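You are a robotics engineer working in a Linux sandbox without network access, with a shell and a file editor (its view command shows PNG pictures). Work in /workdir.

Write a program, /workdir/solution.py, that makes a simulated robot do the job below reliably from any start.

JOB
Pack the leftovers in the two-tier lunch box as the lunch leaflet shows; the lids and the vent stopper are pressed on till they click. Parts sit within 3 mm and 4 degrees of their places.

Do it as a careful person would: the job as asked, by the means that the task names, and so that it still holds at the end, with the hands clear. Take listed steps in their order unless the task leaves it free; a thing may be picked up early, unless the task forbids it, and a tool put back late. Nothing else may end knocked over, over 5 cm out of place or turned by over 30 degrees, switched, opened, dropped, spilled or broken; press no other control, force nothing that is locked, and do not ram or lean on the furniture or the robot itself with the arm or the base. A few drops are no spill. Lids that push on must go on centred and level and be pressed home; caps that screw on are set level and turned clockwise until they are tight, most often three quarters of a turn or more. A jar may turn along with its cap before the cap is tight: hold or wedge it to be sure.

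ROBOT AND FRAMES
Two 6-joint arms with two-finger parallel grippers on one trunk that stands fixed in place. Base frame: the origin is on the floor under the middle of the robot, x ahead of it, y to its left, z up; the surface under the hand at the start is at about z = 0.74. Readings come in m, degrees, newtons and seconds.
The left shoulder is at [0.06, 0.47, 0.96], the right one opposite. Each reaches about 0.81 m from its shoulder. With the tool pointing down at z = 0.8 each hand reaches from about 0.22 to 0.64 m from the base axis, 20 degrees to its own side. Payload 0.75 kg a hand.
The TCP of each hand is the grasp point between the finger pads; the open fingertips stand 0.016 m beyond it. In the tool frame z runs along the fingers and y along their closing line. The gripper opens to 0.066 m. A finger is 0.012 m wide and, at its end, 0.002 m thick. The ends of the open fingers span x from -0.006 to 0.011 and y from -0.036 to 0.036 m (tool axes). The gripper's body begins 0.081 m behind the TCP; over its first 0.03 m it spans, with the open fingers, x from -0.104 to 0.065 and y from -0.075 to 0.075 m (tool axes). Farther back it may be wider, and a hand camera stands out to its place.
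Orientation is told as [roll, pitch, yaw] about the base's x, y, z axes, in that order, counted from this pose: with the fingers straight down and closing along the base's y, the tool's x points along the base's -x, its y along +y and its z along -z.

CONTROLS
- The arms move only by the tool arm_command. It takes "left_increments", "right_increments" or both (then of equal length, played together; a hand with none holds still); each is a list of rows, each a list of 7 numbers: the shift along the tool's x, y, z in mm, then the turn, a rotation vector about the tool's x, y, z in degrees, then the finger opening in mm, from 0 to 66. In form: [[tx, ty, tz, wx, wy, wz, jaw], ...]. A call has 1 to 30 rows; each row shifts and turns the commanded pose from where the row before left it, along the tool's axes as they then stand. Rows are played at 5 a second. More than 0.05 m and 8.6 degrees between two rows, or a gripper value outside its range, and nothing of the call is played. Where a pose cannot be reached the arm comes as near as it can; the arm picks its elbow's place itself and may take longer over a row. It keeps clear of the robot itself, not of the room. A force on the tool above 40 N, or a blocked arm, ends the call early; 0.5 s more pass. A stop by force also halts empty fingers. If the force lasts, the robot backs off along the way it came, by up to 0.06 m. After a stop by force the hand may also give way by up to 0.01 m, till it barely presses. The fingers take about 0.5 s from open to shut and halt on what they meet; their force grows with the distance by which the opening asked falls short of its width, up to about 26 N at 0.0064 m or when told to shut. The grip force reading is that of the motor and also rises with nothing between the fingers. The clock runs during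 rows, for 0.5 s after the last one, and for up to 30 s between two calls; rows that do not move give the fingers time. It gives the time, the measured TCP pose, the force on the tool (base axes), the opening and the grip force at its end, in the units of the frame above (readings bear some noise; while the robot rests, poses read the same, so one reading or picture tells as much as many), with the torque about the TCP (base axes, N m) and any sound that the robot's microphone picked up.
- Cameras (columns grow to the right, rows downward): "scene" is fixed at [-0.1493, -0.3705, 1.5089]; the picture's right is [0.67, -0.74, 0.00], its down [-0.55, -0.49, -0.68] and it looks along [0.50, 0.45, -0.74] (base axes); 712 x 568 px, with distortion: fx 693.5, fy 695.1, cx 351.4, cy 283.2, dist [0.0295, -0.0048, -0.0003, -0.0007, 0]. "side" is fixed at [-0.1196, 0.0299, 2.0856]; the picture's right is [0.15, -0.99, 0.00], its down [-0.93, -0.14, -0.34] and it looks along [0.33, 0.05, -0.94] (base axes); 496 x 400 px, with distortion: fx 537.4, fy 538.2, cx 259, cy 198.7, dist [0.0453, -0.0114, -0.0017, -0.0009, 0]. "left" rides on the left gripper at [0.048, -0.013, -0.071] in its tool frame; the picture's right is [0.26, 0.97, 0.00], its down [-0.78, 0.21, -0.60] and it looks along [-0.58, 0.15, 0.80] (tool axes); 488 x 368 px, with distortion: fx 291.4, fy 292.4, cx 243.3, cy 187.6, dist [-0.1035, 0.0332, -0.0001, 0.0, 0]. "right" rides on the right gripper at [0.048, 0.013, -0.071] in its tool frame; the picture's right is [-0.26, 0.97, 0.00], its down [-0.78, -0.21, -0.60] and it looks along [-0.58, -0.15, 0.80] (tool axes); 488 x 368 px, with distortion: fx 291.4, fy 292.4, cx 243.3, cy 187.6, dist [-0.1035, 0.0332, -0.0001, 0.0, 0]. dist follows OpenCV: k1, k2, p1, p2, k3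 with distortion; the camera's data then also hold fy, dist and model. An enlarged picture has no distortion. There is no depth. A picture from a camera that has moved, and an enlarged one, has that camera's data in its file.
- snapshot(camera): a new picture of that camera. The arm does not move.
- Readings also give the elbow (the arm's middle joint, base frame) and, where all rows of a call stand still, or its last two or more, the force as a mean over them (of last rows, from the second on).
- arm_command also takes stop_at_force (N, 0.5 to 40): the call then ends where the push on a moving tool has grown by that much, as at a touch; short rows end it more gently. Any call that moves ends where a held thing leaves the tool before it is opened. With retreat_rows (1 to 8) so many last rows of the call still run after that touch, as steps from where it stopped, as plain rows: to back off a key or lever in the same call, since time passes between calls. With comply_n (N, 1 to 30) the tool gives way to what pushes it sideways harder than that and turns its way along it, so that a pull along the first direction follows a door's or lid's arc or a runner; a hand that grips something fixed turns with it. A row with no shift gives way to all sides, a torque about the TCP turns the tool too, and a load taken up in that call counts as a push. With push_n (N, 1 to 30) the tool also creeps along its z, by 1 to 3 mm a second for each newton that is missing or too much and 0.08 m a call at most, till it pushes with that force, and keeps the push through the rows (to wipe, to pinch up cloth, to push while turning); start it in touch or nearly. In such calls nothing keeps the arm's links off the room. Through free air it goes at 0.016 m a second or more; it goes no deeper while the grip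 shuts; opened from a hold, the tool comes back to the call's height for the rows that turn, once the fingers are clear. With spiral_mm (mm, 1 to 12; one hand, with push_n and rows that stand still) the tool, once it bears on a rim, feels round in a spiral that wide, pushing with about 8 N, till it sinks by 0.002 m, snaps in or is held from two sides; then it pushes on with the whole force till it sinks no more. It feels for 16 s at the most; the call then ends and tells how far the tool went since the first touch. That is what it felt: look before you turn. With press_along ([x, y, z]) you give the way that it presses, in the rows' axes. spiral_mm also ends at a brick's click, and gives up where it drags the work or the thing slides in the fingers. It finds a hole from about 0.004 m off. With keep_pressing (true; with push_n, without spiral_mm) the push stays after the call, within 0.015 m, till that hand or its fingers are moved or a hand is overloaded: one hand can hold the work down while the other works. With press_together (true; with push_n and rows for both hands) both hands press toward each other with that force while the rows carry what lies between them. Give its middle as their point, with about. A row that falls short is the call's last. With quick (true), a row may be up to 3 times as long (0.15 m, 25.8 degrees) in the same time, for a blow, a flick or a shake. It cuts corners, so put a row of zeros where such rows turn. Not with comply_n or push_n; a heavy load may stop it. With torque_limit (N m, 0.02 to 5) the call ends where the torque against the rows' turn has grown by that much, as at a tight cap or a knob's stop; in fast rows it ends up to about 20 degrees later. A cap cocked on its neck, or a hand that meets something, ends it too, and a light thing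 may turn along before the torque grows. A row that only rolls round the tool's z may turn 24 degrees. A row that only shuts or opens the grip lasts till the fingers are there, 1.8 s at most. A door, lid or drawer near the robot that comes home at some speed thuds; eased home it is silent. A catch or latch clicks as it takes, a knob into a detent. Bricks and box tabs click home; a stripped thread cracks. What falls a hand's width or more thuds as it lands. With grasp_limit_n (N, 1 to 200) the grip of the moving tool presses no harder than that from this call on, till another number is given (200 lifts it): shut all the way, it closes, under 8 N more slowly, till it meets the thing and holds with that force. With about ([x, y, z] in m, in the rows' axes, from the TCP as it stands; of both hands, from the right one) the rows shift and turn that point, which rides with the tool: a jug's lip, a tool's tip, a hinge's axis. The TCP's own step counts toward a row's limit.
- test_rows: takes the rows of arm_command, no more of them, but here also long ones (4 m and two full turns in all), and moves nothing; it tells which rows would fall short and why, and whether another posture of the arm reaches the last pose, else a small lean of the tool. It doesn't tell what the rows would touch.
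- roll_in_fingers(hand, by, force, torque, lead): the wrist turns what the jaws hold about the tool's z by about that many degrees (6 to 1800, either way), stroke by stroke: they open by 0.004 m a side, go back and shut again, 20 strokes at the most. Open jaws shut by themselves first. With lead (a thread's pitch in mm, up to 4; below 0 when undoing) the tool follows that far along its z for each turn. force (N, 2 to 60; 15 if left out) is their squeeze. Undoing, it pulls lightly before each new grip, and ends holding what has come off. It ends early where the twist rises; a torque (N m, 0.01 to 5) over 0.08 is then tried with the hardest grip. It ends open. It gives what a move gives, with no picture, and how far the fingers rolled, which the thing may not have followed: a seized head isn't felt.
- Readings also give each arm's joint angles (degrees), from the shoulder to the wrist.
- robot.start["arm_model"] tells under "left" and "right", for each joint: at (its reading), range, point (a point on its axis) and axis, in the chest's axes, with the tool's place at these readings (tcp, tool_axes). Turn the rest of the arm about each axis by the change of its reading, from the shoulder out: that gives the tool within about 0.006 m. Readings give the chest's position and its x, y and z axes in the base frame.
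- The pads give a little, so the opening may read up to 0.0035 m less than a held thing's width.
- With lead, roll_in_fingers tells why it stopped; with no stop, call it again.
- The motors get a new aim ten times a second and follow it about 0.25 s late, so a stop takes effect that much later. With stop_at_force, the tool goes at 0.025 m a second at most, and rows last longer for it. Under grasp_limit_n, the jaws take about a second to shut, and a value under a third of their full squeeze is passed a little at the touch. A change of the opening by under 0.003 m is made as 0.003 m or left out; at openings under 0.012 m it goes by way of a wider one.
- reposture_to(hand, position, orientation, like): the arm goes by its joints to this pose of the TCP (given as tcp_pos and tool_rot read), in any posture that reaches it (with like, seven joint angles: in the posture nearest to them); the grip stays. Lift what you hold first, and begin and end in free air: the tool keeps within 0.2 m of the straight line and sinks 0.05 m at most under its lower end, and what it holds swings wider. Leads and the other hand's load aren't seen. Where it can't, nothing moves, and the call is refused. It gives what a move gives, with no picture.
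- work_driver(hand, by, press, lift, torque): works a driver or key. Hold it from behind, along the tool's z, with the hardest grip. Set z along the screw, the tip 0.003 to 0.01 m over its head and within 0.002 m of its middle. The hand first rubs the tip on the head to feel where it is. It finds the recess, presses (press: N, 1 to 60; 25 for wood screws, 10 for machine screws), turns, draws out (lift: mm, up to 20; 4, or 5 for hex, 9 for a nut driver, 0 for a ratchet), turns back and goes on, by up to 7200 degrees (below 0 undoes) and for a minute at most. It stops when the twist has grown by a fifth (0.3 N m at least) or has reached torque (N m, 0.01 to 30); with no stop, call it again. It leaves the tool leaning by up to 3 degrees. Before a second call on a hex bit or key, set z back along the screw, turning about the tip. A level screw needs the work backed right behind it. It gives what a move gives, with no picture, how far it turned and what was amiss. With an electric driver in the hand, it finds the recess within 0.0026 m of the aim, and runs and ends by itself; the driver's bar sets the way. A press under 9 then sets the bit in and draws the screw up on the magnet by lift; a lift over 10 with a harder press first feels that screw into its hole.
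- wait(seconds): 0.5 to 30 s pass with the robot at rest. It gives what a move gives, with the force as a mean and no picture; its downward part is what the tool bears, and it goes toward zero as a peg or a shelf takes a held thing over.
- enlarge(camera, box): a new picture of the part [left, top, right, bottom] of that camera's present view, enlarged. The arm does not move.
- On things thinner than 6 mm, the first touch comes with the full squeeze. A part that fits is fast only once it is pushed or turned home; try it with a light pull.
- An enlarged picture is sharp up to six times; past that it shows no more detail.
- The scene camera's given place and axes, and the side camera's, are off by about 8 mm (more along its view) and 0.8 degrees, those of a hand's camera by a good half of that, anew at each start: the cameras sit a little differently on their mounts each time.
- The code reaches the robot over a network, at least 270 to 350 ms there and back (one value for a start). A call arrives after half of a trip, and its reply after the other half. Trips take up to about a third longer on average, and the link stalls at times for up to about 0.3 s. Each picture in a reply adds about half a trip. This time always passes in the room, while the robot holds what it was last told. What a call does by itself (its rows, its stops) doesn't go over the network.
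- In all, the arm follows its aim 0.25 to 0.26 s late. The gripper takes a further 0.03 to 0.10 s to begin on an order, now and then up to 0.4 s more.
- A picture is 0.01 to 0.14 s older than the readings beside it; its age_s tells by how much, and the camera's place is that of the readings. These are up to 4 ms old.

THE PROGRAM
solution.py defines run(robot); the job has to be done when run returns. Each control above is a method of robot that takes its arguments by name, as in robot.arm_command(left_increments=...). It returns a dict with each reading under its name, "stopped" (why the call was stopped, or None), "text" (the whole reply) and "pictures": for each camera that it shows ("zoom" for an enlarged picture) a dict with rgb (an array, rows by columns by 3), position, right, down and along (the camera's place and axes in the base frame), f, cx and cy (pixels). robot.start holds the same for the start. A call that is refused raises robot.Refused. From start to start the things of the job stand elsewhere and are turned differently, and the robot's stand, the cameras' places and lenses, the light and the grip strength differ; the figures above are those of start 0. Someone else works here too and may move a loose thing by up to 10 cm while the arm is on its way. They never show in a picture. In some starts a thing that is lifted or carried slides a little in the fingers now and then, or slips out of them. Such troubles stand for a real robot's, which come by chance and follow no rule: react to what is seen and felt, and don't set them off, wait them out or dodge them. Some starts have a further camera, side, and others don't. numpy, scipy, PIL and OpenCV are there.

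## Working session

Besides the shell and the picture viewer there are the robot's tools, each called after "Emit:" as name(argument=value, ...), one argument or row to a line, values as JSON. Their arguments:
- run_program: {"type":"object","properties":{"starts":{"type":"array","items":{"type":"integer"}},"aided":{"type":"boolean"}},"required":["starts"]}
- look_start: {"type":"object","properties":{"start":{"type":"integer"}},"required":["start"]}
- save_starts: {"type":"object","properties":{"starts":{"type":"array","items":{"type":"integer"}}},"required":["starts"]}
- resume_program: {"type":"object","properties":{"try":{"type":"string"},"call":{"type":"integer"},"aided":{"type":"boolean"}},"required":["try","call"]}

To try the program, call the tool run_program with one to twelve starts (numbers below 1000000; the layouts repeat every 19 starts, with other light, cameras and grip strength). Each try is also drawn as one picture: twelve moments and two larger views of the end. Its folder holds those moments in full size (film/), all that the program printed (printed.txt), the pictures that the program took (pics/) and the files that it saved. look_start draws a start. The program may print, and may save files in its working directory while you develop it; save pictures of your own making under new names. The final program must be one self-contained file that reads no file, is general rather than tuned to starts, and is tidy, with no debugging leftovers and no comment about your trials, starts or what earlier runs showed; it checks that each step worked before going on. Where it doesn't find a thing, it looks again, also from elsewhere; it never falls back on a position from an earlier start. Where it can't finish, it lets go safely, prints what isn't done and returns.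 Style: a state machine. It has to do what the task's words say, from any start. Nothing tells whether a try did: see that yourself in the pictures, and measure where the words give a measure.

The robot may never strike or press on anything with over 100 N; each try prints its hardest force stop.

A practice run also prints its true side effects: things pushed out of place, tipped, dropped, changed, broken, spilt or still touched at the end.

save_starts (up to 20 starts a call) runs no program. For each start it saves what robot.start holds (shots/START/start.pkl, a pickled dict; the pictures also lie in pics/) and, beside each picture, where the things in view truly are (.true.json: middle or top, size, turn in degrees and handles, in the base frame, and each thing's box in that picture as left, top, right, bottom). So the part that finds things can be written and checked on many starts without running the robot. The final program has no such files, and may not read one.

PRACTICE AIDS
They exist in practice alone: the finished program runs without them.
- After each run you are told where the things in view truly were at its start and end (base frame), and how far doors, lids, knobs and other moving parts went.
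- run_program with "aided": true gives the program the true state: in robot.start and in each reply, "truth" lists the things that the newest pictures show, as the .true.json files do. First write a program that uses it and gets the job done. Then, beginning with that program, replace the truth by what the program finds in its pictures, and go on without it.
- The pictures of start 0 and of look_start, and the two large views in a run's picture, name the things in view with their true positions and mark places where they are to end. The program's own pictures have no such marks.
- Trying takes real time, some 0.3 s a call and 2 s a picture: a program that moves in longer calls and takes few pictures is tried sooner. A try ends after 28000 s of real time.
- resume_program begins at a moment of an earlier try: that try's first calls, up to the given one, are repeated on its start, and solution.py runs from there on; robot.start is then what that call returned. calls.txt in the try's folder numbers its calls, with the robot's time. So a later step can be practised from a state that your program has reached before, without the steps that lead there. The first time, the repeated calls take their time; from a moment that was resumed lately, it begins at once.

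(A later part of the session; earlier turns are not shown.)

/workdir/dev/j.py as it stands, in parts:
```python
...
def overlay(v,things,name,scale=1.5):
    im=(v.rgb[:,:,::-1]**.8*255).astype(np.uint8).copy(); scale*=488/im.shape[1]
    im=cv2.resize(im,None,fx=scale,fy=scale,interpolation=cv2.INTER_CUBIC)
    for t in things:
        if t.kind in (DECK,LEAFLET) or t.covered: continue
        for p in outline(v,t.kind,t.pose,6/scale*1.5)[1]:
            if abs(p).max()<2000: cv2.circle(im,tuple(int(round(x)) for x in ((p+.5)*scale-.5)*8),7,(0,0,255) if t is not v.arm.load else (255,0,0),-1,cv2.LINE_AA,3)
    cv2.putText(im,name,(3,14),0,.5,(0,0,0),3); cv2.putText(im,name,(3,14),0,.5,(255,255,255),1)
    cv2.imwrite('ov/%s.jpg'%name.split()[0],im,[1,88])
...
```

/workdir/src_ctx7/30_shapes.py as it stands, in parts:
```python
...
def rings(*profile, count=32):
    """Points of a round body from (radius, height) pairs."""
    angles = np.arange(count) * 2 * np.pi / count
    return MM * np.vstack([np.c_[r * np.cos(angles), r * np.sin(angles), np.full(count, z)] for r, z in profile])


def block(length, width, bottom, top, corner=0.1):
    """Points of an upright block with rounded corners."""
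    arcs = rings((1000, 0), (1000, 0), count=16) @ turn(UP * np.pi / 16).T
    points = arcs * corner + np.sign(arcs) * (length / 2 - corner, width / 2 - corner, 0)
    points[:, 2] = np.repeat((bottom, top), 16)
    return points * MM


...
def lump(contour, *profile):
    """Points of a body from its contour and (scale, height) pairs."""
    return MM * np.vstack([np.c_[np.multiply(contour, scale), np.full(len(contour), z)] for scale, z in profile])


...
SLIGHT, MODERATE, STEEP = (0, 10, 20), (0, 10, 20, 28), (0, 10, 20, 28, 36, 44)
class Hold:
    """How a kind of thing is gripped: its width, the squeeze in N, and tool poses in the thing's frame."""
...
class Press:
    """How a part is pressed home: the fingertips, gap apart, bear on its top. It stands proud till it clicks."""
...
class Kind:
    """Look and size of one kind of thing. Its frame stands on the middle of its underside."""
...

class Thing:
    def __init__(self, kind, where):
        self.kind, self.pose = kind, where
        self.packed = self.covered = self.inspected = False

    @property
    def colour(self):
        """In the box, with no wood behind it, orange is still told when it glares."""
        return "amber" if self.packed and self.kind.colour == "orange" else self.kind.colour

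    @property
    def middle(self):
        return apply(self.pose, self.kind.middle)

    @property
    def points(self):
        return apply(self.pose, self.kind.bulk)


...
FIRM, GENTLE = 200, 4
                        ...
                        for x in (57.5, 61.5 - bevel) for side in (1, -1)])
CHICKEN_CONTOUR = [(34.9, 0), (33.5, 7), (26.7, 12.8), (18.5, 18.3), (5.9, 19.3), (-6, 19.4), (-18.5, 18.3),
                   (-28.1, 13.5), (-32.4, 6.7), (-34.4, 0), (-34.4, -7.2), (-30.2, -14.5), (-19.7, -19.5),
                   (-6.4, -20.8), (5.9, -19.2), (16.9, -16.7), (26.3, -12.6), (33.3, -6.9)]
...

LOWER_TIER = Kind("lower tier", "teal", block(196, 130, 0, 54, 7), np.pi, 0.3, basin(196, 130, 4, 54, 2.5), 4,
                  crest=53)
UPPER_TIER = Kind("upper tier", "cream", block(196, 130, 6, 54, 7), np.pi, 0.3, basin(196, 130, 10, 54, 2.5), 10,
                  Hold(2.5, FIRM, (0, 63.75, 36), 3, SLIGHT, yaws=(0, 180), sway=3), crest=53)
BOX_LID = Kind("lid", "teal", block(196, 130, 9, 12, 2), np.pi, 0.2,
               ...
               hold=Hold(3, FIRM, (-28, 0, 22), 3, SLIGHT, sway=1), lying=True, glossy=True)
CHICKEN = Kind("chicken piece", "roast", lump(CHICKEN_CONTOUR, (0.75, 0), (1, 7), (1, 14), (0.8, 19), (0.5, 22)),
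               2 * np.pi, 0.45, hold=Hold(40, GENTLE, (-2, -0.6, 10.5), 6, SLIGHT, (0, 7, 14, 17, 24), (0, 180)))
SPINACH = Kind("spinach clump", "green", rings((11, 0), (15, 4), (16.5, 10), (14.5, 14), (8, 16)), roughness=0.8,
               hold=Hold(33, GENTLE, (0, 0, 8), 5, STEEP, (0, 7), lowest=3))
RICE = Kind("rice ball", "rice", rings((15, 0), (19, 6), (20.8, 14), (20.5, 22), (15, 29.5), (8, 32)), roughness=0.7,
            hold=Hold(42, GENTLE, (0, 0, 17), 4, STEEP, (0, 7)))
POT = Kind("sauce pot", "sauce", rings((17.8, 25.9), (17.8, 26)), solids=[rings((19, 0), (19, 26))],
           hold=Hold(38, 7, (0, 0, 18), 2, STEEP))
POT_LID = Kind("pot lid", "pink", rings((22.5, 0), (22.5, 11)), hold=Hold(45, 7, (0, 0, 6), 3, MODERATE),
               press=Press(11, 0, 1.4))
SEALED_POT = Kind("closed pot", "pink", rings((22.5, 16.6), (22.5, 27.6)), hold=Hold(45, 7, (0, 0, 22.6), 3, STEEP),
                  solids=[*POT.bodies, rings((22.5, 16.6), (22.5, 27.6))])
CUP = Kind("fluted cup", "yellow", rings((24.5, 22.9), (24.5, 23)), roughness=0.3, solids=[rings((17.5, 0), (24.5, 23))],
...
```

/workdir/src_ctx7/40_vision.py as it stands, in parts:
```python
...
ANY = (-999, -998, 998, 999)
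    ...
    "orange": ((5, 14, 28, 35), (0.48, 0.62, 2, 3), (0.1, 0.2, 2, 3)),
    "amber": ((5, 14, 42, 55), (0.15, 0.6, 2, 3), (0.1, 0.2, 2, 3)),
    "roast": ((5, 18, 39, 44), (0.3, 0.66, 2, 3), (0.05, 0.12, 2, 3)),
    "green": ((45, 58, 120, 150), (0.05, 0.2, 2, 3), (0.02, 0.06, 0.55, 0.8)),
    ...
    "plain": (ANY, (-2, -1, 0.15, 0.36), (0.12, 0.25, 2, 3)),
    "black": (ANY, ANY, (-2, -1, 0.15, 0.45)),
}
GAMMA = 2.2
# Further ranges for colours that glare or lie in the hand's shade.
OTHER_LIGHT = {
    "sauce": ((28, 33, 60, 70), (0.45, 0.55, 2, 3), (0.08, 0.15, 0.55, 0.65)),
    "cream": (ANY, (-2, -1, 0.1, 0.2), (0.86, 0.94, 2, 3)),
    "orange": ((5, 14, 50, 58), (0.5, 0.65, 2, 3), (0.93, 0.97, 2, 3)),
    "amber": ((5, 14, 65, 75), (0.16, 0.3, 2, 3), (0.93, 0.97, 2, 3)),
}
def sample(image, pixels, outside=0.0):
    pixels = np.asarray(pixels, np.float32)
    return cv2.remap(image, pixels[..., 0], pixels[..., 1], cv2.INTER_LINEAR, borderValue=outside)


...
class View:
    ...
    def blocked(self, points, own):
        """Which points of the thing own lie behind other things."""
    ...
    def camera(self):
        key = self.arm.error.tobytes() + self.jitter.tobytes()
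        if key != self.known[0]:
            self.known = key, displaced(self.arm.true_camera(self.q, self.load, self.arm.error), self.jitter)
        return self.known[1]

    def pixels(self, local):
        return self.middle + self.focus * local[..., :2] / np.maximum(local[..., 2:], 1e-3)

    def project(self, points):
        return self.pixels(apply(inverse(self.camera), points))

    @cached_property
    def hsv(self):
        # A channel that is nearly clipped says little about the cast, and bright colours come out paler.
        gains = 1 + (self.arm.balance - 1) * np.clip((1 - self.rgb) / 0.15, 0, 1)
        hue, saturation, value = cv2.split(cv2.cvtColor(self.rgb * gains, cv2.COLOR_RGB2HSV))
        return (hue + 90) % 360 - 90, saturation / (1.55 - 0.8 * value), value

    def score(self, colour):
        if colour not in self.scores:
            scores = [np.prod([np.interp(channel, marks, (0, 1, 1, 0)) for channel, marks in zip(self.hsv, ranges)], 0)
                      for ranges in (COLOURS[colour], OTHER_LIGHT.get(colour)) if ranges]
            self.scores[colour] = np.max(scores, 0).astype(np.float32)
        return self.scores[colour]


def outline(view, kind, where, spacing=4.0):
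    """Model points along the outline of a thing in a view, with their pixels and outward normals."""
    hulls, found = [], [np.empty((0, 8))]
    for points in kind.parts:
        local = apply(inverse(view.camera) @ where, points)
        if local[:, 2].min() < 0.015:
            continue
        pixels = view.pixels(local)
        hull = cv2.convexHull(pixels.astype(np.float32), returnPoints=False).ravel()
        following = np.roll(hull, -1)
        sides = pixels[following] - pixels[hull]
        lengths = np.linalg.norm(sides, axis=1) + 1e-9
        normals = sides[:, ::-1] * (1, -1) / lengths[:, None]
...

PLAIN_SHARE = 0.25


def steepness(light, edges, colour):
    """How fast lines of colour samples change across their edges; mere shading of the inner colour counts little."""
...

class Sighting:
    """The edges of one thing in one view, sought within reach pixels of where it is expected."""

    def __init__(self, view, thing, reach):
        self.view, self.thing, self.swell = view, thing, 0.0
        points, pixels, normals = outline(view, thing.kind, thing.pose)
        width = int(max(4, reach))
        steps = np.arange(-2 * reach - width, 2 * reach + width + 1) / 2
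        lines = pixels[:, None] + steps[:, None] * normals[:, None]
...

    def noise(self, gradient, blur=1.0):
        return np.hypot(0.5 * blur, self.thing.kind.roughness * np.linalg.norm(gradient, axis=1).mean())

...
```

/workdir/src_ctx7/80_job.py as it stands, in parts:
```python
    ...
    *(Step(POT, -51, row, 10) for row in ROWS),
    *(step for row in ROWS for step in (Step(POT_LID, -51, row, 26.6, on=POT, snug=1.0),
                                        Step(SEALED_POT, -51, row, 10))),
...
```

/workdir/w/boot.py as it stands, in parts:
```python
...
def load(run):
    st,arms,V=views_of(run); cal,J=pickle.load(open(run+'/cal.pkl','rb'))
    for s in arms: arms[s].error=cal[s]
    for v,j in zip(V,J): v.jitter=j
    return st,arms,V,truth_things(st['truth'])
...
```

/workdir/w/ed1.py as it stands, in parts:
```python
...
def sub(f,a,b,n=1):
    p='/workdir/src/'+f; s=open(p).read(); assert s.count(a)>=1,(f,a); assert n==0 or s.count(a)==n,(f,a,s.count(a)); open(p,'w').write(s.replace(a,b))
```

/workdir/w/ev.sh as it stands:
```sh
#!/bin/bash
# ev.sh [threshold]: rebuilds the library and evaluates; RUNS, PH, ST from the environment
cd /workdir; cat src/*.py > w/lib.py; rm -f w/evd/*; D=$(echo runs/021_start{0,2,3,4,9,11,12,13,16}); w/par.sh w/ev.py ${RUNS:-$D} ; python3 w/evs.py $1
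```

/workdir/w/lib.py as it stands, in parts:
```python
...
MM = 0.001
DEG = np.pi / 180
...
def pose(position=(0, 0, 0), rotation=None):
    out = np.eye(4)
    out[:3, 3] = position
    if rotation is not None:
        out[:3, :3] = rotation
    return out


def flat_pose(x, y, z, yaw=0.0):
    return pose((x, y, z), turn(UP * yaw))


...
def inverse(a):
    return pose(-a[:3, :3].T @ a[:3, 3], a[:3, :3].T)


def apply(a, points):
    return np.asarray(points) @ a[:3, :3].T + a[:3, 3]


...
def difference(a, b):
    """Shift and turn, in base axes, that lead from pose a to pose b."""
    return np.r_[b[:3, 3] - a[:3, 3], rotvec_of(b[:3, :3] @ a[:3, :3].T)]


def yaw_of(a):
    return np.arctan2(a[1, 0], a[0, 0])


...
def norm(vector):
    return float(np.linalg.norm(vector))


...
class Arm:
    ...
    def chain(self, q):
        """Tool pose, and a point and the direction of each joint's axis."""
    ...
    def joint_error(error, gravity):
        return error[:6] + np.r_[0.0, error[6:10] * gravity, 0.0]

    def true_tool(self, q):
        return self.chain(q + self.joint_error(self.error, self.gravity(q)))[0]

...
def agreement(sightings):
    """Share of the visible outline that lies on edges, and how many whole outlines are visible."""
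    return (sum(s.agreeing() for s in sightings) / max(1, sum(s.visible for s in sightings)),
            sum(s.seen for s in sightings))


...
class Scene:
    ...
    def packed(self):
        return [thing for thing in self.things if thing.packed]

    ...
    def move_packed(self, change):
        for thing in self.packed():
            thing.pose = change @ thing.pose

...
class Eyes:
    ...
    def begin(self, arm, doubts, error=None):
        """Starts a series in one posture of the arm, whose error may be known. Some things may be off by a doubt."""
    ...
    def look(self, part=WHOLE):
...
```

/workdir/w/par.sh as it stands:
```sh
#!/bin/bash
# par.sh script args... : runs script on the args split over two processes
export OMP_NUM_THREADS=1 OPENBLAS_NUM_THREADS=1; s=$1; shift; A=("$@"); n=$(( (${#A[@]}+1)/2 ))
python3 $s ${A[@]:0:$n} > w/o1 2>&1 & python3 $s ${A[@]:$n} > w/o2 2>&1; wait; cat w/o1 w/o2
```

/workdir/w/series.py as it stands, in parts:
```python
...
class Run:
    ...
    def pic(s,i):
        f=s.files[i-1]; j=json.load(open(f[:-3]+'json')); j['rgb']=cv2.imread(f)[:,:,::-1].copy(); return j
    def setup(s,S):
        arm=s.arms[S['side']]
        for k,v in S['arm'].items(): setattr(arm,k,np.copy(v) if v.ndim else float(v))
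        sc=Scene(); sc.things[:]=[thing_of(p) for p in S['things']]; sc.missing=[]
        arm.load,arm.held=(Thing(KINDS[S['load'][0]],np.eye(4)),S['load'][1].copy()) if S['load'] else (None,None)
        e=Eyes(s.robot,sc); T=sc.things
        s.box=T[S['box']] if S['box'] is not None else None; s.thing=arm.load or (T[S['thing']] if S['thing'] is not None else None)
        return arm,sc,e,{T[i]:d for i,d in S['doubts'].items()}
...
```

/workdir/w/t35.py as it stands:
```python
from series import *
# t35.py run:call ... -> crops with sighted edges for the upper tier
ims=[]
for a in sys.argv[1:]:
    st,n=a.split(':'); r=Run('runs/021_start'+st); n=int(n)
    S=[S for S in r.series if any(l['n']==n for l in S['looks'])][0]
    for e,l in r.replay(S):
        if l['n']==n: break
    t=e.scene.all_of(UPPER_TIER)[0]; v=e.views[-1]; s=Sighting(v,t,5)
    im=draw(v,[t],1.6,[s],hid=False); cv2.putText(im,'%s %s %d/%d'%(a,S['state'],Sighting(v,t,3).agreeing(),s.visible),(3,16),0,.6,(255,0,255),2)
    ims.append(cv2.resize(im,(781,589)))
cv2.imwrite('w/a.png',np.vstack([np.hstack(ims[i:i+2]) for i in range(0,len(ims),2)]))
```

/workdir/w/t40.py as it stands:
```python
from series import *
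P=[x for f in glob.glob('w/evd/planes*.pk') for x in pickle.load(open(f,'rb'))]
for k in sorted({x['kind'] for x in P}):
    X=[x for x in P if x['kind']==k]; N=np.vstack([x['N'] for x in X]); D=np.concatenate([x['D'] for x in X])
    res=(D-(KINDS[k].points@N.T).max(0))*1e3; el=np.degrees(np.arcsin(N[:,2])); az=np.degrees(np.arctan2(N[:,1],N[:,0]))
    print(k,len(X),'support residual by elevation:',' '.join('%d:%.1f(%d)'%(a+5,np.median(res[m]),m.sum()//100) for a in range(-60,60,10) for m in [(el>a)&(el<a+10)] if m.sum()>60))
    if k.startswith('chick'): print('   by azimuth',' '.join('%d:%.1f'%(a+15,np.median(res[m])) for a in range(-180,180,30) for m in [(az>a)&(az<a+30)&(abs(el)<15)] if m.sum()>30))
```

```bash
cd /workdir && for s in 0 2 3 4 7 9 11 12 13 16; do awk -v s=$s '/^> /{st=$2; k=$3" "$4} /  lower|JAM/{ if (st=="set_down"||st=="press") {split($0,a,/[(|]/); split(a[2],b," "); printf "%s %s %s %s\n", st,substr(k,1,7),s,b[3]}}' runs/021_start$s/dev.txt; done | sed 's/ call\| ca\| c / /' | python3 -c "
import sys,collections,numpy as np
D=collections.defaultdict(list)
for l in sys.stdin:
    p=l.split(); D[' '.join(p[:-2])].append(float(p[-1]))
for k,v in sorted(D.items()): print(k,len(v),np.percentile(v,[0,10,25,50,75,90,100]).round(1))
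"; awk '/> press pot lid/{f=1} /> tick_off/{f=0} f' runs/021_start3/dev.txt | grep -E "lower|push|HEARD" | cut -c1-120 | head -24; awk '/> plan lid/{f=1} f' runs/021_start4/dev.txt | grep -E "^>|lower|push|HEARD|leg|load|JAM|RESULT|gap" | cut -c1-150 | grep -v "^> \(approach\|grasp\|carry\|release\|set_down\)" | head -70
```

```text
press lid l 1 [1.9 1.9 1.9 1.9 1.9 1.9 1.9]
press pot lid 20 [1.5 1.6 1.7 2.1 2.6 2.8 3.3]
press vent st 1 [2.4 2.4 2.4 2.4 2.4 2.4 2.4]
set_down chicken 41 [-0.4  0.2  0.4  0.7  1.5  2.   7. ]
set_down closed 11 [-0.4  0.4  0.8  1.6  2.1  2.4  2.5]
set_down divider 23 [-0.5 -0.2  0.3  0.7  1.   2.9 16.5]
set_down fluted 41 [-1.7 -0.6  0.3  0.8  1.2  2.   6.6]
set_down lid l 1 [0.4 0.4 0.4 0.4 0.4 0.4 0.4]
set_down plum 24 [-3.8 -0.1  0.5  1.4  2.2  3.4  4.2]
set_down pot lid 37 [-0.6  0.3  0.8  1.2  1.8  2.4  3.8]
set_down rice ba 39 [-0.3  0.1  0.6  1.6  2.3  2.7  3.8]
set_down sauce p 34 [-1.1 -0.2  0.3  0.6  1.2  1.6  2.2]
set_down spinach 32 [-0.3  0.3  0.7  1.2  1.5  2.4  3.1]
set_down upper t 11 [0.  0.2 0.2 0.6 0.8 1.3 1.4]
set_down vent st 1 [0.6 0.6 0.6 0.6 0.6 0.6 0.6]
  lower 691 entry 12 (0.4 0.0 2.5|-0.0 -0.2 -0.0) F [-1.3  1.  -0.5]
  push 692 8 (0.2 0.2 -0.1|0.0 -0.1 -0.0) z 847.1 F [-3.3  3.2  4.1]
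  push 693 12 (0.3 0.3 -0.4|0.1 -0.0 -0.0) z 846.7 F [-2.9  2.4  9. ]
  push 694 16 (0.4 0.4 -0.2|0.2 -0.1 -0.0) z 846.5 F [-2.3  2.1 14.2]
  HEARD 695 snap
  push 695 20 (0.2 0.4 -0.9|0.2 -0.0 -0.0) z 845.6 F [ 0.9 -0.7 18.3]
  push 696 24 (0.3 0.4 -0.1|0.2 -0.1 -0.0) z 845.5 F [ 0.2 -0.9 26. ]
  push 697 0 (-0.1 -0.2 0.4|0.0 -0.0 0.0) z 845.9 F [-3.1  3.1  1.4]
  lower 776 entry 12 (0.2 -0.6 1.6|-0.2 0.1 0.2) F [ 0.   1.3 -0.3]
  push 777 8 (0.6 -0.6 -0.2|-0.1 -0.2 0.2) z 845.9 F [ 2.3 -1.2  6.8]
  push 778 12 (0.4 -0.5 -0.2|-0.1 -0.2 0.1) z 845.7 F [-1.1  0.6 10. ]
  push 779 16 (0.3 -0.4 -0.1|-0.1 -0.2 0.2) z 845.6 F [ 0.3 -0.5 14.8]
  HEARD 780 snap
  push 780 20 (0.3 -0.4 -1.0|-0.2 -0.2 0.1) z 844.6 F [ 0.6 -0.4 18.8]
  push 781 24 (0.3 -0.4 -0.1|-0.2 -0.2 0.1) z 844.5 F [ 2.2 -3.1 27.1]
  push 782 0 (-0.2 0.0 0.3|0.0 0.0 -0.1) z 844.8 F [ 0.4 -1.2  1.6]
> plan lid call 1423 t=3601
  leg left last cost 0.0 pick [ -0.    -0.   -90.23] place [325.5   89.18 868.1 ] [  0.     0.   -89.77] open 36 cpu 0.1
> preview lid call 1424 t=3603
  gap 21.1 (-0.1 0.0 -0.8|0.0 0.0 0.0)
  load q0.84 seen0.17 (-0.2 0.2 -1.0|-0.3 -0.6 0.1) gap 21.1
  load q1.00 seen0.17 (-0.8 0.1 -0.9|-0.1 -0.6 0.3) gap 21.1
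  lower 1447 entry 11 (-0.3 0.5 0.4|0.0 0.2 -0.0) F [-2.3  3.5 -2.8]
> press lid call 1450 t=3680
  lower 1462 entry 12 (1.1 -2.0 1.9|-0.5 0.0 0.0) F [ 1.8 -4.2  0.6]
  push 1463 8 (0.9 -1.6 -0.4|-0.4 -0.1 0.0) z 865.5 F [ 4.7 -5.9 11.5]
  push 1464 12 (0.8 -1.5 -0.1|-0.4 -0.1 0.0) z 865.4 F [ 2.1 -2.9 11.9]
  push 1465 16 (0.8 -1.5 -0.1|-0.4 -0.1 0.0) z 865.3 F [ 4.  -4.7 17.9]
  push 1466 20 (0.7 -1.4 -0.2|-0.4 -0.1 0.0) z 865.1 F [ 0.6 -0.6 18.2]
  HEARD 1467 snap
  push 1467 24 (0.7 -1.2 -1.1|-0.3 -0.1 0.0) z 864.0 F [ 2.8 -4.6 24.5]
  push 1468 28 (0.6 -1.2 0.0|-0.3 -0.1 0.0) z 864.0 F [ 0.4 -1.4 29.8]
  push 1469 0 (0.0 0.1 0.5|0.0 0.1 0.0) z 864.5 F [-0.8  1.5  3.6]
> check lid call 1471 t=3735
> tick_off lid call 1474 t=3741
  RESULT lid [-2.2  0.2 44.8] yaw -0.1  corr 0 setb 0
> search vent stopper call 1474 t=3741
> plan vent stopper call 1484 t=3761
  leg right last cost 3.5 pick [  0.   -20.    44.23] place [326.76  96.04 890.63] [  0.  -20.   60.6] open 35 cpu 1.0
> preview vent stopper call 1485 t=3763
  gap 19.4 (-0.3 0.0 0.1|0.0 0.0 0.0)
  load q0.88 seen0.55 (-0.0 -0.1 1.8|0.0 0.0 0.0) gap 19.4
  load q1.00 seen0.57 (-0.4 -0.1 2.6|-0.0 0.0 -0.0) gap 19.8
  lower 1511 entry 13 (-0.2 -0.5 0.6|-0.1 0.0 -0.2) F [-1.7 -3.2  0.1]
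> press vent stopper call 1514 t=3851
  lower 1523 entry 12 (-0.3 -0.7 2.4|-0.3 -0.3 0.1) F [0.1 0.9 0.6]
  push 1524 8 (-0.9 0.3 -0.2|0.1 -0.2 0.1) z 901.5 F [-0.3  1.4  3.6]
  push 1525 12 (-0.8 0.1 -0.5|0.1 -0.2 0.1) z 901.0 F [-2.5  3.6  8.7]
  HEARD 1526 snap
  push 1526 16 (-0.2 0.2 -1.1|0.1 -0.2 0.1) z 899.9 F [ 0.3  0.4 19.6]
  push 1527 20 (-0.1 0.2 -0.1|0.1 -0.2 0.1) z 899.8 F [-1.3  3.  19.8]
  push 1528 0 (-0.1 0.1 0.5|0.1 0.0 0.0) z 900.3 F [-0.8 -0.2 -0.6]
> check vent stopper call 1530 t=3901
> tick_off vent stopper call 1533 t=3908
  RESULT vent stopper [ 0.3  0.2 29. ] yaw 0.0  corr 0 setb 1
> finish  call 1533 t=3908
> report  call 1536 t=3916
```

```bash
cd /workdir/w && cat > ed2.py <<'E'
from ed1 import sub
sub('30_shapes.py','''    @property
    def colour(self):
        """In the box, with no wood behind it, orange is still told when it glares."""
        return "amber" if self.packed and self.kind.colour == "orange" else self.kind.colour

''','''    @property
    def colour(self):
        return IN_THE_BOX.get(self.kind.colour, self.kind.colour) if self.packed else self.kind.colour

''')
sub('30_shapes.py','''rings((22.5, 16.6), (22.5, 27.6)), hold=Hold(45, 7, (0, 0, 22.6), 3, STEEP),
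                  solids=[*POT.bodies, rings((22.5, 16.6), (22.5, 27.6))])''','''rings((22.5, 19), (22.5, 30)), hold=Hold(45, 7, (0, 0, 24.5), 3, STEEP),
                  solids=[*POT.bodies, rings((22.5, 19), (22.5, 30))])''')
sub('30_shapes.py','press=Press(11, 0, 1.4)','press=Press(11, 0, 1.2)')
sub('80_job.py','row, 26.6, on=POT','row, 29, on=POT')
sub('40_vision.py','''    "amber": ((5, 14, 42, 55), (0.15, 0.6, 2, 3), (0.1, 0.2, 2, 3)),
''','')
sub('40_vision.py','''    "black": (ANY, ANY, (-2, -1, 0.15, 0.45)),
}
''','''    "black": (ANY, ANY, (-2, -1, 0.15, 0.45)),
    "amber": ((5, 14, 42, 55), (0.15, 0.6, 2, 3), (0.1, 0.2, 2, 3)),
    "brown": ((-20, 0, 80, 150), ANY, (0.02, 0.05, 2, 3)),
    "pale": ((20, 35, 120, 165), (-2, -1, 0.4, 0.6), (0.05, 0.12, 2, 3)),
    "maroon": ((-55, -40, 2, 18), (0.15, 0.35, 2, 3), (0.02, 0.06, 2, 3)),
}
# With only the box behind it, a thing is still told by a wider range when it glares or lies in deep shade.
IN_THE_BOX = {"orange": "amber", "roast": "brown", "rice": "pale", "pink": "maroon"}
''')
E
python3 ed2.py; cd ..; w/ev.sh | grep -v plum; PH=lower w/ev.sh;  w/par.sh w/t39.py 0 2 3 4 9 11 12 13 16; python3 w/t40.py
```

```text
check 97 box agreement pct 5,20,50 [0.64, 0.81, 0.95] below .4: 1
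   closed pot     n 116 q5 0.93 q50 1.00 mean [ 0.  -0.2] rms 0.77 p90 1.2 max 1.5 yaw 0.0+-0.0
   fluted cup     n  49 q5 0.63 q50 1.00 mean [-0.4 -0.3] rms 0.86 p90 1.3 max 1.8 yaw 0.0+-0.0
   sauce pot      n  49 q5 0.00 q50 0.87 mean [-0.1 -0.2] rms 0.69 p90 1.0 max 1.6 yaw 0.0+-0.0
preview 89 box agreement pct 5,20,50 [0.47, 0.68, 0.83] below .4: 1
   closed pot     n  59 q5 0.94 q50 1.00 mean [-0.1  0.1] rms 0.83 p90 1.2 max 2.0 yaw 0.0+-0.0
   fluted cup     n  25 q5 0.83 q50 0.99 mean [ 0.  -0.5] rms 0.87 p90 1.2 max 2.0 yaw 0.0+-0.0
   sauce pot      n  32 q5 0.00 q50 0.99 mean [-0.1 -0.1] rms 0.69 p90 1.0 max 1.1 yaw 0.0+-0.0
carry 92 box agreement pct 5,20,50 [0.44, 0.61, 0.81] below .4: 2
   closed pot     n  43 q5 0.96 q50 1.00 mean [-0.   0.3] rms 1.04 p90 1.3 max 3.0 yaw 0.0+-0.0
   fluted cup     n  21 q5 0.78 q50 0.98 mean [ 0.  -0.5] rms 0.78 p90 1.2 max 1.4 yaw 0.0+-0.0
   sauce pot      n  23 q5 0.00 q50 0.95 mean [0. 0.] rms 0.89 p90 1.3 max 1.8 yaw 0.0+-0.0
check 93 box agreement pct 5,20,50 [0.0, 0.98, 1.0] below .4: 10
   chicken piece  n 135 q5 0.86 q50 0.99 mean [0.5 0.1] rms 0.89 p90 1.3 max 1.5 yaw 0.1+-0.9
   rice ball      n  38 q5 0.91 q50 0.99 mean [-0.7 -0.2] rms 1.12 p90 1.5 max 1.9 yaw 0.0+-0.0
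   spinach clump  n  87 q5 0.85 q50 0.94 mean [ 0.  -0.1] rms 0.85 p90 1.3 max 1.7 yaw 0.0+-0.0
preview 83 box agreement pct 5,20,50 [0.67, 0.93, 0.99] below .4: 2
   chicken piece  n  98 q5 0.77 q50 0.93 mean [ 0.6 -0.1] rms 1.23 p90 1.9 max 2.6 yaw -0.5+-1.5
   rice ball      n  29 q5 0.82 q50 0.91 mean [-0.4 -0.3] rms 1.33 p90 2.0 max 2.9 yaw 0.0+-0.0
   spinach clump  n  59 q5 0.79 q50 0.92 mean [-0.2 -0.1] rms 1.30 p90 1.9 max 2.9 yaw 0.0+-0.0
carry 80 box agreement pct 5,20,50 [0.77, 0.93, 1.0] below .4: 0
   chicken piece  n  80 q5 0.77 q50 0.91 mean [ 0.5 -0.1] rms 1.19 p90 1.8 max 2.8 yaw -0.6+-1.5
   spinach clump  n  38 q5 0.78 q50 0.91 mean [-0.1 -0.1] rms 1.21 p90 1.9 max 2.5 yaw 0.0+-0.0
chicken piece 541 support residual by elevation: -35:-0.8(1) -25:-0.3(8) -15:0.0(25) -5:0.2(67) 5:0.2(105) 15:-0.2(63) 25:-0.2(20) 35:-0.1(8) 45:0.3(1)
   by azimuth -165:-0.2 -135:-0.1 -105:-0.1 -75:-0.1 -45:0.7 -15:0.7 15:1.0 45:0.5 75:0.2 105:-0.0 135:-0.1 165:-0.2
closed pot 347 support residual by elevation: -45:-0.5(1) -35:-0.5(4) -25:-0.5(8) -15:-0.6(14) -5:-0.1(29) 5:0.1(58) 15:0.0(26) 25:0.2(14) 35:0.1(7) 45:-0.0(3) 55:0.0(0)
fluted cup 142 support residual by elevation: -35:0.6(2) -25:0.5(2) -15:0.4(9) -5:0.0(13) 5:-0.0(15) 15:0.1(14) 25:-0.1(8) 35:-0.0(4) 45:-0.0(2) 55:-0.2(0)
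plum 4 support residual by elevation: 5:0.1(0)
rice ball 150 support residual by elevation: -35:-0.3(1) -25:0.7(2) -15:0.9(11) -5:0.0(11) 5:-0.3(13) 15:-0.5(11) 25:-0.1(8) 35:0.9(2) 45:1.0(1)
sauce pot 158 support residual by elevation: -35:-0.2(1) -25:-0.2(2) -15:-0.3(7) -5:-0.2(10) 5:-0.1(13) 15:0.0(11) 25:-0.1(7) 35:-0.2(3) 45:-0.4(1)
spinach clump 324 support residual by elevation: -45:-1.6(0) -35:-0.5(2) -25:0.6(4) -15:0.9(14) -5:0.8(23) 5:0.5(39) 15:0.8(20) 25:0.4(9) 35:0.1(3) 45:0.1(1)
```

```bash
cd /workdir && cat > w/t41.py <<'E'
from series import *
from scipy.optimize import least_squares
P=[x for f in glob.glob('w/evd/planes*.pk') for x in pickle.load(open(f,'rb'))]
for k,prof in (('rice ball',[(15,0),(19,6),(20.8,14),(20.5,22),(15,29.5),(8,32)]),('spinach clump',[(11,0),(15,4),(16.5,10),(14.5,14),(8,16)])):
    X=[x for x in P if x['kind']==k]; N=np.vstack([x['N'] for x in X]); D=np.concatenate([x['D'] for x in X])*1e3; p0=np.array(prof,float); h=np.hypot(N[:,0],N[:,1])
    def res(x):
        p=p0+x.reshape(-1,2); r=D-(np.outer(h,p[:,0])+np.outer(N[:,2],p[:,1])).max(1)
        return np.r_[r/np.sqrt(1+r*r)/np.sqrt(len(r)/200),x/1.5,10*x[1]]
    s=least_squares(res,np.zeros(p0.size)); print(k,(p0+s.x.reshape(-1,2)).round(1).tolist())
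E
python3 w/t41.py; grep -n "rice\|spinach\|plum\|cup" runs/021_start4/pics/000_scene.true.json | head -3; python3 -c "
import pickle
st,log=pickle.load(open('runs/021_start4/log.pkl','rb'))
for u in st['truth']: print(u['name'],u['size'],u['foot_top_z'],u['yaw'])"
```

```text
rice ball [[14.9, 0.0], [19.8, 6.0], [20.7, 14.1], [19.8, 22.4], [16.0, 30.0], [8.0, 32.0]]
spinach clump [[11.0, 0.0], [15.3, 4.0], [17.1, 9.4], [14.6, 14.0], [8.0, 16.0]]
lower lunch box tier [0.196, 0.13, 0.054] [0.74, 0.794] -90.0
upper lunch box tier [0.196, 0.13, 0.054] [0.744, 0.798] -90.0
divider [0.02, 0.123, 0.036] [0.744, 0.78] -90.0
leftover chicken piece [0.07, 0.04, 0.022] [0.744, 0.766] -95.0
leftover spinach clump [0.033, 0.033, 0.016] [0.744, 0.76] -90.0
rice ball [0.042, 0.042, 0.032] [0.744, 0.776] -90.0
sauce pot [0.038, 0.038, 0.026] [0.744, 0.77] 167.0
fluted cup [0.049, 0.047, 0.023] [0.74, 0.763] -80.0
small plum [0.031, 0.031, 0.03] [0.744, 0.774] 9.0
divider [0.02, 0.123, 0.036] [0.744, 0.78] -90.0
leftover chicken piece [0.07, 0.04, 0.022] [0.744, 0.766] -85.0
leftover spinach clump [0.033, 0.033, 0.016] [0.744, 0.76] -163.0
rice ball [0.042, 0.042, 0.032] [0.744, 0.776] -10.0
sauce pot [0.038, 0.038, 0.026] [0.744, 0.77] 37.0
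fluted cup [0.049, 0.047, 0.023] [0.74, 0.763] -9.0
small plum [0.031, 0.031, 0.03] [0.744, 0.774] -90.0grep: runs/021_start4/pics/000_scene.true.json: No such file or directory
```

```bash
cd /workdir/w && cat > ed2.py <<'E'
from ed1 import sub
sub('30_shapes.py','''lump(CHICKEN_CONTOUR, (0.75''','''lump(CHICKEN_CONTOUR, (0.75''')
import re
s=open('/workdir/src/30_shapes.py').read()
a=s.index('CHICKEN_CONTOUR = '); b=s.index('SHEET = ')
s=s[:a]+'''CHICKEN_CONTOUR = [(35.6, 0), (34.2, 7), (27.3, 12.9), (19, 18.3), (6.3, 19.3), (-5.7, 19.4), (-18.3, 18.3),
                   (-27.9, 13.5), (-32.2, 6.7), (-34.2, 0), (-34.2, -7.2), (-30, -14.5), (-19.5, -19.5),
                   (-6.1, -20.8), (6.3, -19.2), (17.4, -16.8), (26.9, -12.8), (34, -7)]
'''+s[b:]
open('/workdir/src/30_shapes.py','w').write(s)
sub('30_shapes.py','rings((11, 0), (15, 4), (16.5, 10), (14.5, 14), (8, 16))','rings((11, 0), (15.3, 4), (17, 9.5), (14.5, 14), (8, 16))')
sub('30_shapes.py','rings((15, 0), (19, 6), (20.8, 14), (20.5, 22), (15, 29.5), (8, 32))','rings((15, 0), (19.8, 6), (20.7, 14), (19.8, 22), (16, 30), (8, 32))')
sub('30_shapes.py','''class Thing:
''','''class Thing:
''')
sub('30_shapes.py','''LOWER_TIER = Kind(''','''WALL = 2.5
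RIM = block(196 - WALL, 130 - WALL, 54, 54, 7 - WALL / 2)  # the middle line of a tier's rim
LOWER_TIER = Kind(''')
sub('30_shapes.py','54, 2.5)','54, WALL)',2)
sub('30_shapes.py','Hold(2.5, FIRM','Hold(WALL, FIRM')
sub('40_vision.py','''# With only the box behind it, a thing is still told by a wider range when it glares or lies in deep shade.
IN_THE_BOX = {"orange": "amber", "roast": "brown", "rice": "pale", "pink": "maroon"}
''','''# With only the box behind it, a thing is still told by a wider range when it glares or lies in deep shade. The cream
# tier is then followed by the bright line of its rim.
IN_THE_BOX = {"orange": "amber", "roast": "brown", "rice": "pale", "pink": "maroon", "cream": "rim"}
''')
sub('40_vision.py','''def outline(view, kind, where, spacing=4.0):
    """Model points along the outline of a thing in a view, with their pixels and outward normals."""
    hulls, found = [], [np.empty((0, 8))]
    for points in kind.parts:
''','''def outline(view, thing, spacing=4.0):
    """Model points along the outline of a thing in a view, with their pixels and outward normals."""
    kind, where = thing.kind, thing.pose
    hulls, found = [], [np.empty((0, 8))]
    for points in [RIM] if thing.colour == "rim" else kind.parts:
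''')
s=open('/workdir/src/40_vision.py').read()
a=s.index('class Sighting:'); b=s.index('    def noise(self')
s=s[:a]+'''def find_edges(view, colour, lines, steps, hidden, reach):
    """Along each line of pixels: how clearly a colour ends, and at which of the steps."""
    width = int(max(4, reach))
    sums = np.cumsum(sample(view.score(colour), lines), 1)
    drop = (2 * sums[:, width:-width] - sums[:, :-2 * width] - sums[:, 2 * width:]) / width
    drop[hidden[:, width:-width]] = 0
    best = width + (drop * np.exp(-0.5 * (steps[width:-width] / reach) ** 2)).argmax(1)
    # The colours tell which edge it is; the steepest change of the picture tells just where it lies.
    slope = steepness(sample(view.light, lines), best, colour)
    return drop[np.arange(len(lines)), best - width], peaks(slope, steps, steps[best] + 0.25)


def find_bands(view, pixels, normals, steps, hidden, reach, breadth):
    """Likewise for a band of some breadth that is brighter than both its sides."""
    def rise(side):
        ends = [steps + side * np.maximum(breadth[:, None] / 2, 1.0) + ahead for ahead in (-0.75, 0.75)]
        before, after = (sample(view.rgb, pixels[:, None] + end[..., None] * normals[:, None]) for end in ends)
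        return np.maximum(side * (before - after) / (before + after + 0.1), 0)

    band = np.sqrt((rise(-1) * rise(1)).max(2)) / BAND_CONTRAST
    band[hidden] = 0
    best = (np.sqrt(band) * np.exp(-0.5 * (steps / reach) ** 2)).argmax(1)
    return band[np.arange(len(band)), best], peaks(band, steps, steps[best])


def peaks(curves, steps, guesses):
    weights = curves.astype(float) ** 4 * np.exp(-0.5 * (steps - guesses[:, None]) ** 2) + 1e-30
    return (weights * steps).sum(1) / weights.sum(1)


class Sighting:
    """The edges of one thing in one view, sought within reach pixels of where it is expected."""

    def __init__(self, view, thing, reach):
        self.view, self.thing, self.swell = view, thing, 0.0
        points, pixels, normals = outline(view, thing)
        span = 2 * reach + max(4, reach)
        steps = np.arange(-span, span + 1) / 2
        lines = pixels[:, None] + steps[:, None] * normals[:, None]
        self.seen, self.visible = 0.0, 0
        self.points, self.normals, self.offsets = points[:0], normals[:0], np.empty(0)
        hidden = ndimage.maximum_filter1d(sample(view.hidden, lines, 1.0) > 0.1, 7, 1) if len(points) else np.True_
        if hidden.all():
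            return
        world = apply(thing.pose, points)
        if thing.colour == "rim":
            breadth = WALL * MM * np.linalg.norm(view.gradient(world, normals)[:, :2], axis=1)
            strength, shift = find_bands(view, pixels, normals, steps, hidden, reach, breadth)
        else:
            strength, shift = find_edges(view, thing.colour, lines, steps, hidden, reach)
        visible = ~hidden[:, span] & ~view.blocked(world, thing)
        good = visible & (strength > 0.25)
        self.seen, self.visible = visible.mean(), visible.sum()
        self.points, self.normals = points[good], normals[good]
        self.offsets = (pixels[good] * normals[good]).sum(1) + shift[good]

    def misses(self):
        """Distance of each edge from the outline in pixels, the edge's place, and its pixels per metre there."""
        world = apply(self.thing.pose, self.points)
        miss = (self.view.project(world) * self.normals).sum(1) - self.offsets + self.swell
        return miss, world, self.view.gradient(world, self.normals)

'''+s[b:]
open('/workdir/src/40_vision.py','w').write(s)
sub('40_vision.py','''    @cached_property
    def hsv''','''    def gradient(self, points, normals):
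        """By how many pixels a point moves along a normal in the picture, per metre along each base axis."""
        local = apply(inverse(self.camera), points)
        slant = (local[:, :2] * normals).sum(1) / local[:, 2]
        return (np.c_[normals, -slant] * (self.focus / local[:, 2:])) @ self.camera[:3, :3].T

    @cached_property
    def hsv''')
sub('40_vision.py','PLAIN_SHARE = 0.25\n','PLAIN_SHARE, BAND_CONTRAST = 0.25, 0.03\n')
E
python3 ed2.py; cd ..; grep -n "outline(" src/*.py dev/j.py w/data.py | cut -c1-120; sed -i 's/outline(v,t.kind,t.pose/outline(v,t/' dev/j.py w/data.py; w/ev.sh 1.9 | grep -v plum
```

```text
src/40_vision.py:128:def outline(view, thing, spacing=4.0):
src/40_vision.py:212:        points, pixels, normals = outline(view, thing)
dev/j.py:11:        for p in outline(v,t.kind,t.pose,6/scale*1.5)[1]:
w/data.py:32:        for p in outline(v,t.kind,t.pose)[1]:
check 97 box agreement pct 5,20,50 [0.89, 0.97, 0.99] below .4: 0
   closed pot     n 116 q5 0.93 q50 1.00 mean [ 0.1 -0.1] rms 0.71 p90 1.2 max 1.5 yaw 0.0+-0.0
   fluted cup     n  49 q5 0.63 q50 1.00 mean [-0.4 -0.3] rms 0.82 p90 1.2 max 1.7 yaw 0.0+-0.0
   sauce pot      n  49 q5 0.00 q50 0.87 mean [-0.1 -0.2] rms 0.62 p90 0.7 max 1.5 yaw 0.0+-0.0
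preview 89 box agreement pct 5,20,50 [0.74, 0.81, 0.94] below .4: 0
   closed pot     n  59 q5 0.95 q50 1.00 mean [-0.2  0.2] rms 0.83 p90 1.2 max 2.0 yaw 0.0+-0.0
   fluted cup     n  25 q5 0.83 q50 0.99 mean [-0.  -0.4] rms 0.83 p90 1.1 max 1.5 yaw 0.0+-0.0
   sauce pot      n  32 q5 0.00 q50 0.99 mean [-0.1  0.1] rms 0.66 p90 0.9 max 1.0 yaw 0.0+-0.0
carry 92 box agreement pct 5,20,50 [0.64, 0.83, 0.96] below .4: 1
   closed pot     n  43 q5 0.96 q50 1.00 mean [-0.   0.2] rms 0.82 p90 1.3 max 1.4 yaw 0.0+-0.0
   fluted cup     n  21 q5 0.78 q50 0.98 mean [-0.  -0.4] rms 0.74 p90 1.1 max 1.3 yaw 0.0+-0.0
   sauce pot      n  23 q5 0.00 q50 0.95 mean [0.  0.2] rms 0.86 p90 1.2 max 1.6 yaw 0.0+-0.0
4:773 preview 39/53 clo[-0.3 -2. ]
```

```bash
cd /workdir && cat > w/t42.py <<'E'
"""Does misses(box) notice a displaced box? and how often does it cry wolf?"""
from series import *
rng=np.random.default_rng(1); out=[]
for st in sys.argv[1:]:
    r=Run('runs/021_start'+st)
    ser=[S for S in r.series if S['box'] is not None and S['state'] in ('preview','carry','check') and len(S['looks'])==2 and S['step']<17 and not (S['state']=='carry' and S['error'] is None) and not (S['step']==7 and S['state']!='preview')]
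    for i,S in enumerate(ser):
      for moved in (0,1) if i%2 else (0,):
        arm,sc,e,d=r.setup(S); box=r.box; p0=box.pose.copy(); a=rng.uniform(0,6.28); dist=moved*rng.choice([.008,.015,.03,.06]); yaw=moved*rng.choice([0,rng.normal()*8*DEG])
        if moved and rng.random()<.4: a=yaw_of(p0)+np.pi/2*rng.integers(4)
        sc.move_packed(flat_pose(*(p0[:2,3]+dist*np.array([np.cos(a),np.sin(a)])),p0[2,3],yaw_of(p0)+yaw)@inverse(p0))
        e.begin(arm,{},S['error']); res=[]
        for l in S['looks']:
            arm.q,arm.gap=l['q'],l['gap']; e.picture=lambda a,part=None: r.pic(l['pic']); e.look()
            m=e.misses(box); v=e.views[-1]; res.append((m,*agreement([Sighting(v,box,3)]),*agreement([Sighting(v,t,3) for t in sc.packed() if not t.covered])))
            if m: break
        cal=difference(arm.chain(v.q+arm.joint_error(arm.expected,v.load))[0],arm.true_tool(v.q))[:3]
        left=np.abs((apply(box.pose,box.kind.points)-cal-apply(p0,box.kind.points))[:,:2]).max()*1e3
        out.append((st,S['n'],S['state'],box.kind.name,moved,dist,res,left))
pickle.dump(out,open('w/evd/mv%s.pk'%sys.argv[1],'wb'))
E
cat > w/t43.py <<'E'
import pickle,glob,numpy as np
R=[x for f in glob.glob('w/evd/mv*.pk') for x in pickle.load(open(f,'rb'))]
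f=lambda x:'%s:%d %s %s d%.0f left %.0f '%(x[0],x[1],x[2],x[3][:3],x[5]*1e3,x[7])+' | '.join('%d %.2f/%.2f all %.2f/%.1f'%r for r in x[6])
print('false alarms',sum(not x[4] and x[6][-1][0] for x in R),'of',sum(not x[4] for x in R))
for x in R:
    if not x[4] and x[6][-1][0]: print(' ',f(x))
print('unnoticed',sum(x[4] and not x[6][-1][0] and x[7]>4 for x in R),'of',sum(x[4] for x in R),'followed',sum(x[4] and not x[6][-1][0] and x[7]<=4 for x in R))
for x in [x for x in R if x[4] and not x[6][-1][0] and x[7]>4][:25]: print(' ',f(x))
E
time w/par.sh w/t42.py 0 2 3 4 9 11 12 13 16; python3 w/t43.py
```

```text
false alarms 8 of 466
  2:713 carry upp d0 left 0 0 0.62/0.29 all 0.80/1.6 | 1 0.36/0.16 all 0.78/0.9
  3:429 preview low d0 left 4 1 0.00/0.53 all 0.63/1.1
  4:502 carry upp d0 left 4 1 0.24/0.56 all 0.24/0.6
  11:36 preview low d0 left 1 0 0.98/0.80 all 0.98/0.8 | 1 0.02/0.54 all 0.02/0.5
  11:1033 preview upp d0 left 2 0 0.84/0.45 all 0.89/2.2 | 1 0.26/0.19 all 0.69/1.1
  13:745 preview upp d0 left 2 0 0.52/0.47 all 0.64/2.0 | 1 0.00/0.17 all 0.54/1.7
  16:654 preview upp d0 left 2 0 1.00/0.57 all 0.91/2.6 | 1 0.22/0.21 all 0.66/2.2
  16:686 preview upp d0 left 3 0 1.00/0.58 all 0.91/2.6 | 1 0.24/0.21 all 0.68/2.2
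unnoticed 22 of 230 followed 69
  0:354 check low d60 left 63 0 0.61/0.61 all 0.28/4.7 | 0 0.68/0.50 all 0.31/3.6
  0:722 carry upp d60 left 61 0 0.59/0.26 all 0.24/1.8 | 0 0.64/0.05 all 0.09/0.8
  2:579 preview upp d30 left 34 0 0.42/0.41 all 0.31/0.9 | 0 0.42/0.22 all 0.20/0.6
  2:853 carry upp d60 left 58 0 0.58/0.45 all 0.31/1.6 | 0 0.50/0.26 all 0.34/0.5
  3:666 carry upp d30 left 31 0 0.48/0.31 all 0.43/1.1 | 0 0.00/0.00 all 0.64/0.6
  4:897 preview upp d15 left 5 0 1.00/0.39 all 0.99/1.4 | 0 1.00/0.10 all 0.97/0.8
  4:928 check upp d8 left 6 0 0.95/0.77 all 0.92/4.8 | 0 0.99/0.60 all 0.96/4.5
  9:326 check low d60 left 62 0 0.43/0.95 all 0.24/4.8 | 0 0.66/0.61 all 0.27/4.5
  9:955 preview upp d60 left 61 0 0.70/0.19 all 0.53/0.4 | 0 0.00/0.00 all 0.00/0.0
  11:101 carry low d30 left 29 0 0.88/0.19 all 0.39/0.8 | 0 0.00/0.00 all 0.00/0.3
  11:235 carry low d60 left 79 0 0.00/0.07 all 0.01/2.3 | 0 0.27/0.09 all 0.08/0.7
  11:307 check low d60 left 58 0 0.49/0.83 all 0.25/4.0 | 0 0.64/0.63 all 0.31/3.1
  11:346 carry low d15 left 15 0 0.43/0.28 all 0.32/0.6 | 0 0.00/0.00 all 0.02/0.2
  11:546 preview upp d8 left 5 0 1.00/0.33 all 0.97/0.7 | 0 0.00/0.00 all 1.00/0.2
  11:941 check upp d15 left 7 0 0.96/0.91 all 0.90/4.7 | 0 0.78/0.93 all 0.81/4.7
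  11:1002 preview upp d15 left 7 0 0.56/0.82 all 0.40/4.5 | 0 0.92/0.48 all 0.87/2.9
  12:74 preview low d60 left 60 0 0.93/0.16 all 0.93/0.2 | 0 0.00/0.00 all 0.00/0.0
  12:575 carry upp d15 left 11 0 0.49/0.48 all 0.55/1.5 | 0 0.71/0.22 all 0.61/1.3
  12:794 carry upp d30 left 28 0 0.78/0.09 all 0.60/0.2 | 0 0.00/0.00 all 0.00/0.3
  13:261 check low d30 left 30 0 0.71/0.77 all 0.37/4.3 | 0 0.90/0.56 all 0.37/4.0
  13:1090 carry upp d60 left 59 0 0.00/0.00 all 0.00/0.0 | 0 0.00/0.00 all 0.00/0.0
  16:155 check low d60 left 55 0 0.49/0.82 all 0.28/3.1 | 0 0.61/0.66 all 0.32/2.7
real	1m36.771s
user	2m59.181s
sys	0m3.937s
```

```bash
cd /workdir && python3 w/t35.py 4:504 4:506 13:749 16:658 2>&1 | tail -3; grep -A7 "carry divider call 502" runs/021_start4/dev.txt | cut -c1-160; grep -A3 "preview.* call 745" runs/021_start13/dev.txt | cut -c1-160;  grep -A3 "preview.* call 654" runs/021_start16/dev.txt | cut -c1-160
```

```text
> carry divider call 502 t=1138
  load q0.98 seen0.42 (-0.0 0.1 0.5|0.1 0.1 0.2) gap 1.8
  look 504 cal (-0.1 0.3 -0.8|0.1 0.1 -0.1) box (0.2 0.3 0.0|0.0 0.0 -0.1) upp:77/77 +2
  load q0.95 seen0.41 (-0.3 0.2 1.0|0.1 -0.1 0.2) gap 1.8
  look 506 cal (-0.2 0.5 -0.6|0.1 0.1 -0.1) box (0.2 0.3 -0.0|-0.0 -0.0 -0.1) upp:31/49 +1
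> set_down divider call 506 t=1150
  settle 509 (-0.3 -0.4 0.3|-0.0 -0.1 0.0) F [ 0.2  0.1 -0.2]
  settle 514 (0.1 -0.1 0.2|0.1 0.0 -0.2) F [-1.1  0.6 -0.8]
> preview pot lid call 745 t=1687
  look 747 cal (0.9 0.3 0.5|0.0 -0.2 -0.3) box (0.4 -1.1 0.0|0.0 -0.0 -0.1) upp:127/130 +3
  look 749 cal (0.9 -0.1 -0.1|0.0 -0.3 -0.4) box (0.8 -1.2 0.0|0.0 -0.0 -0.0) upp:45/51 +3
> approach pot lid call 749 t=1695
> preview closed pot call 654 t=1553
  look 656 cal (0.1 -0.7 -0.8|-0.1 -0.0 0.1) box (0.1 -0.7 0.0|-0.0 -0.0 0.2) upp:124/125 sau:0/12 clo:43/43 +6
  look 658 cal (-0.0 -0.6 -1.0|-0.1 -0.0 0.1) box (0.2 -0.8 0.0|-0.0 0.0 0.3) upp:47/61 sau:0/27 clo:67/67 +5
> approach closed pot call 658 t=1561
```

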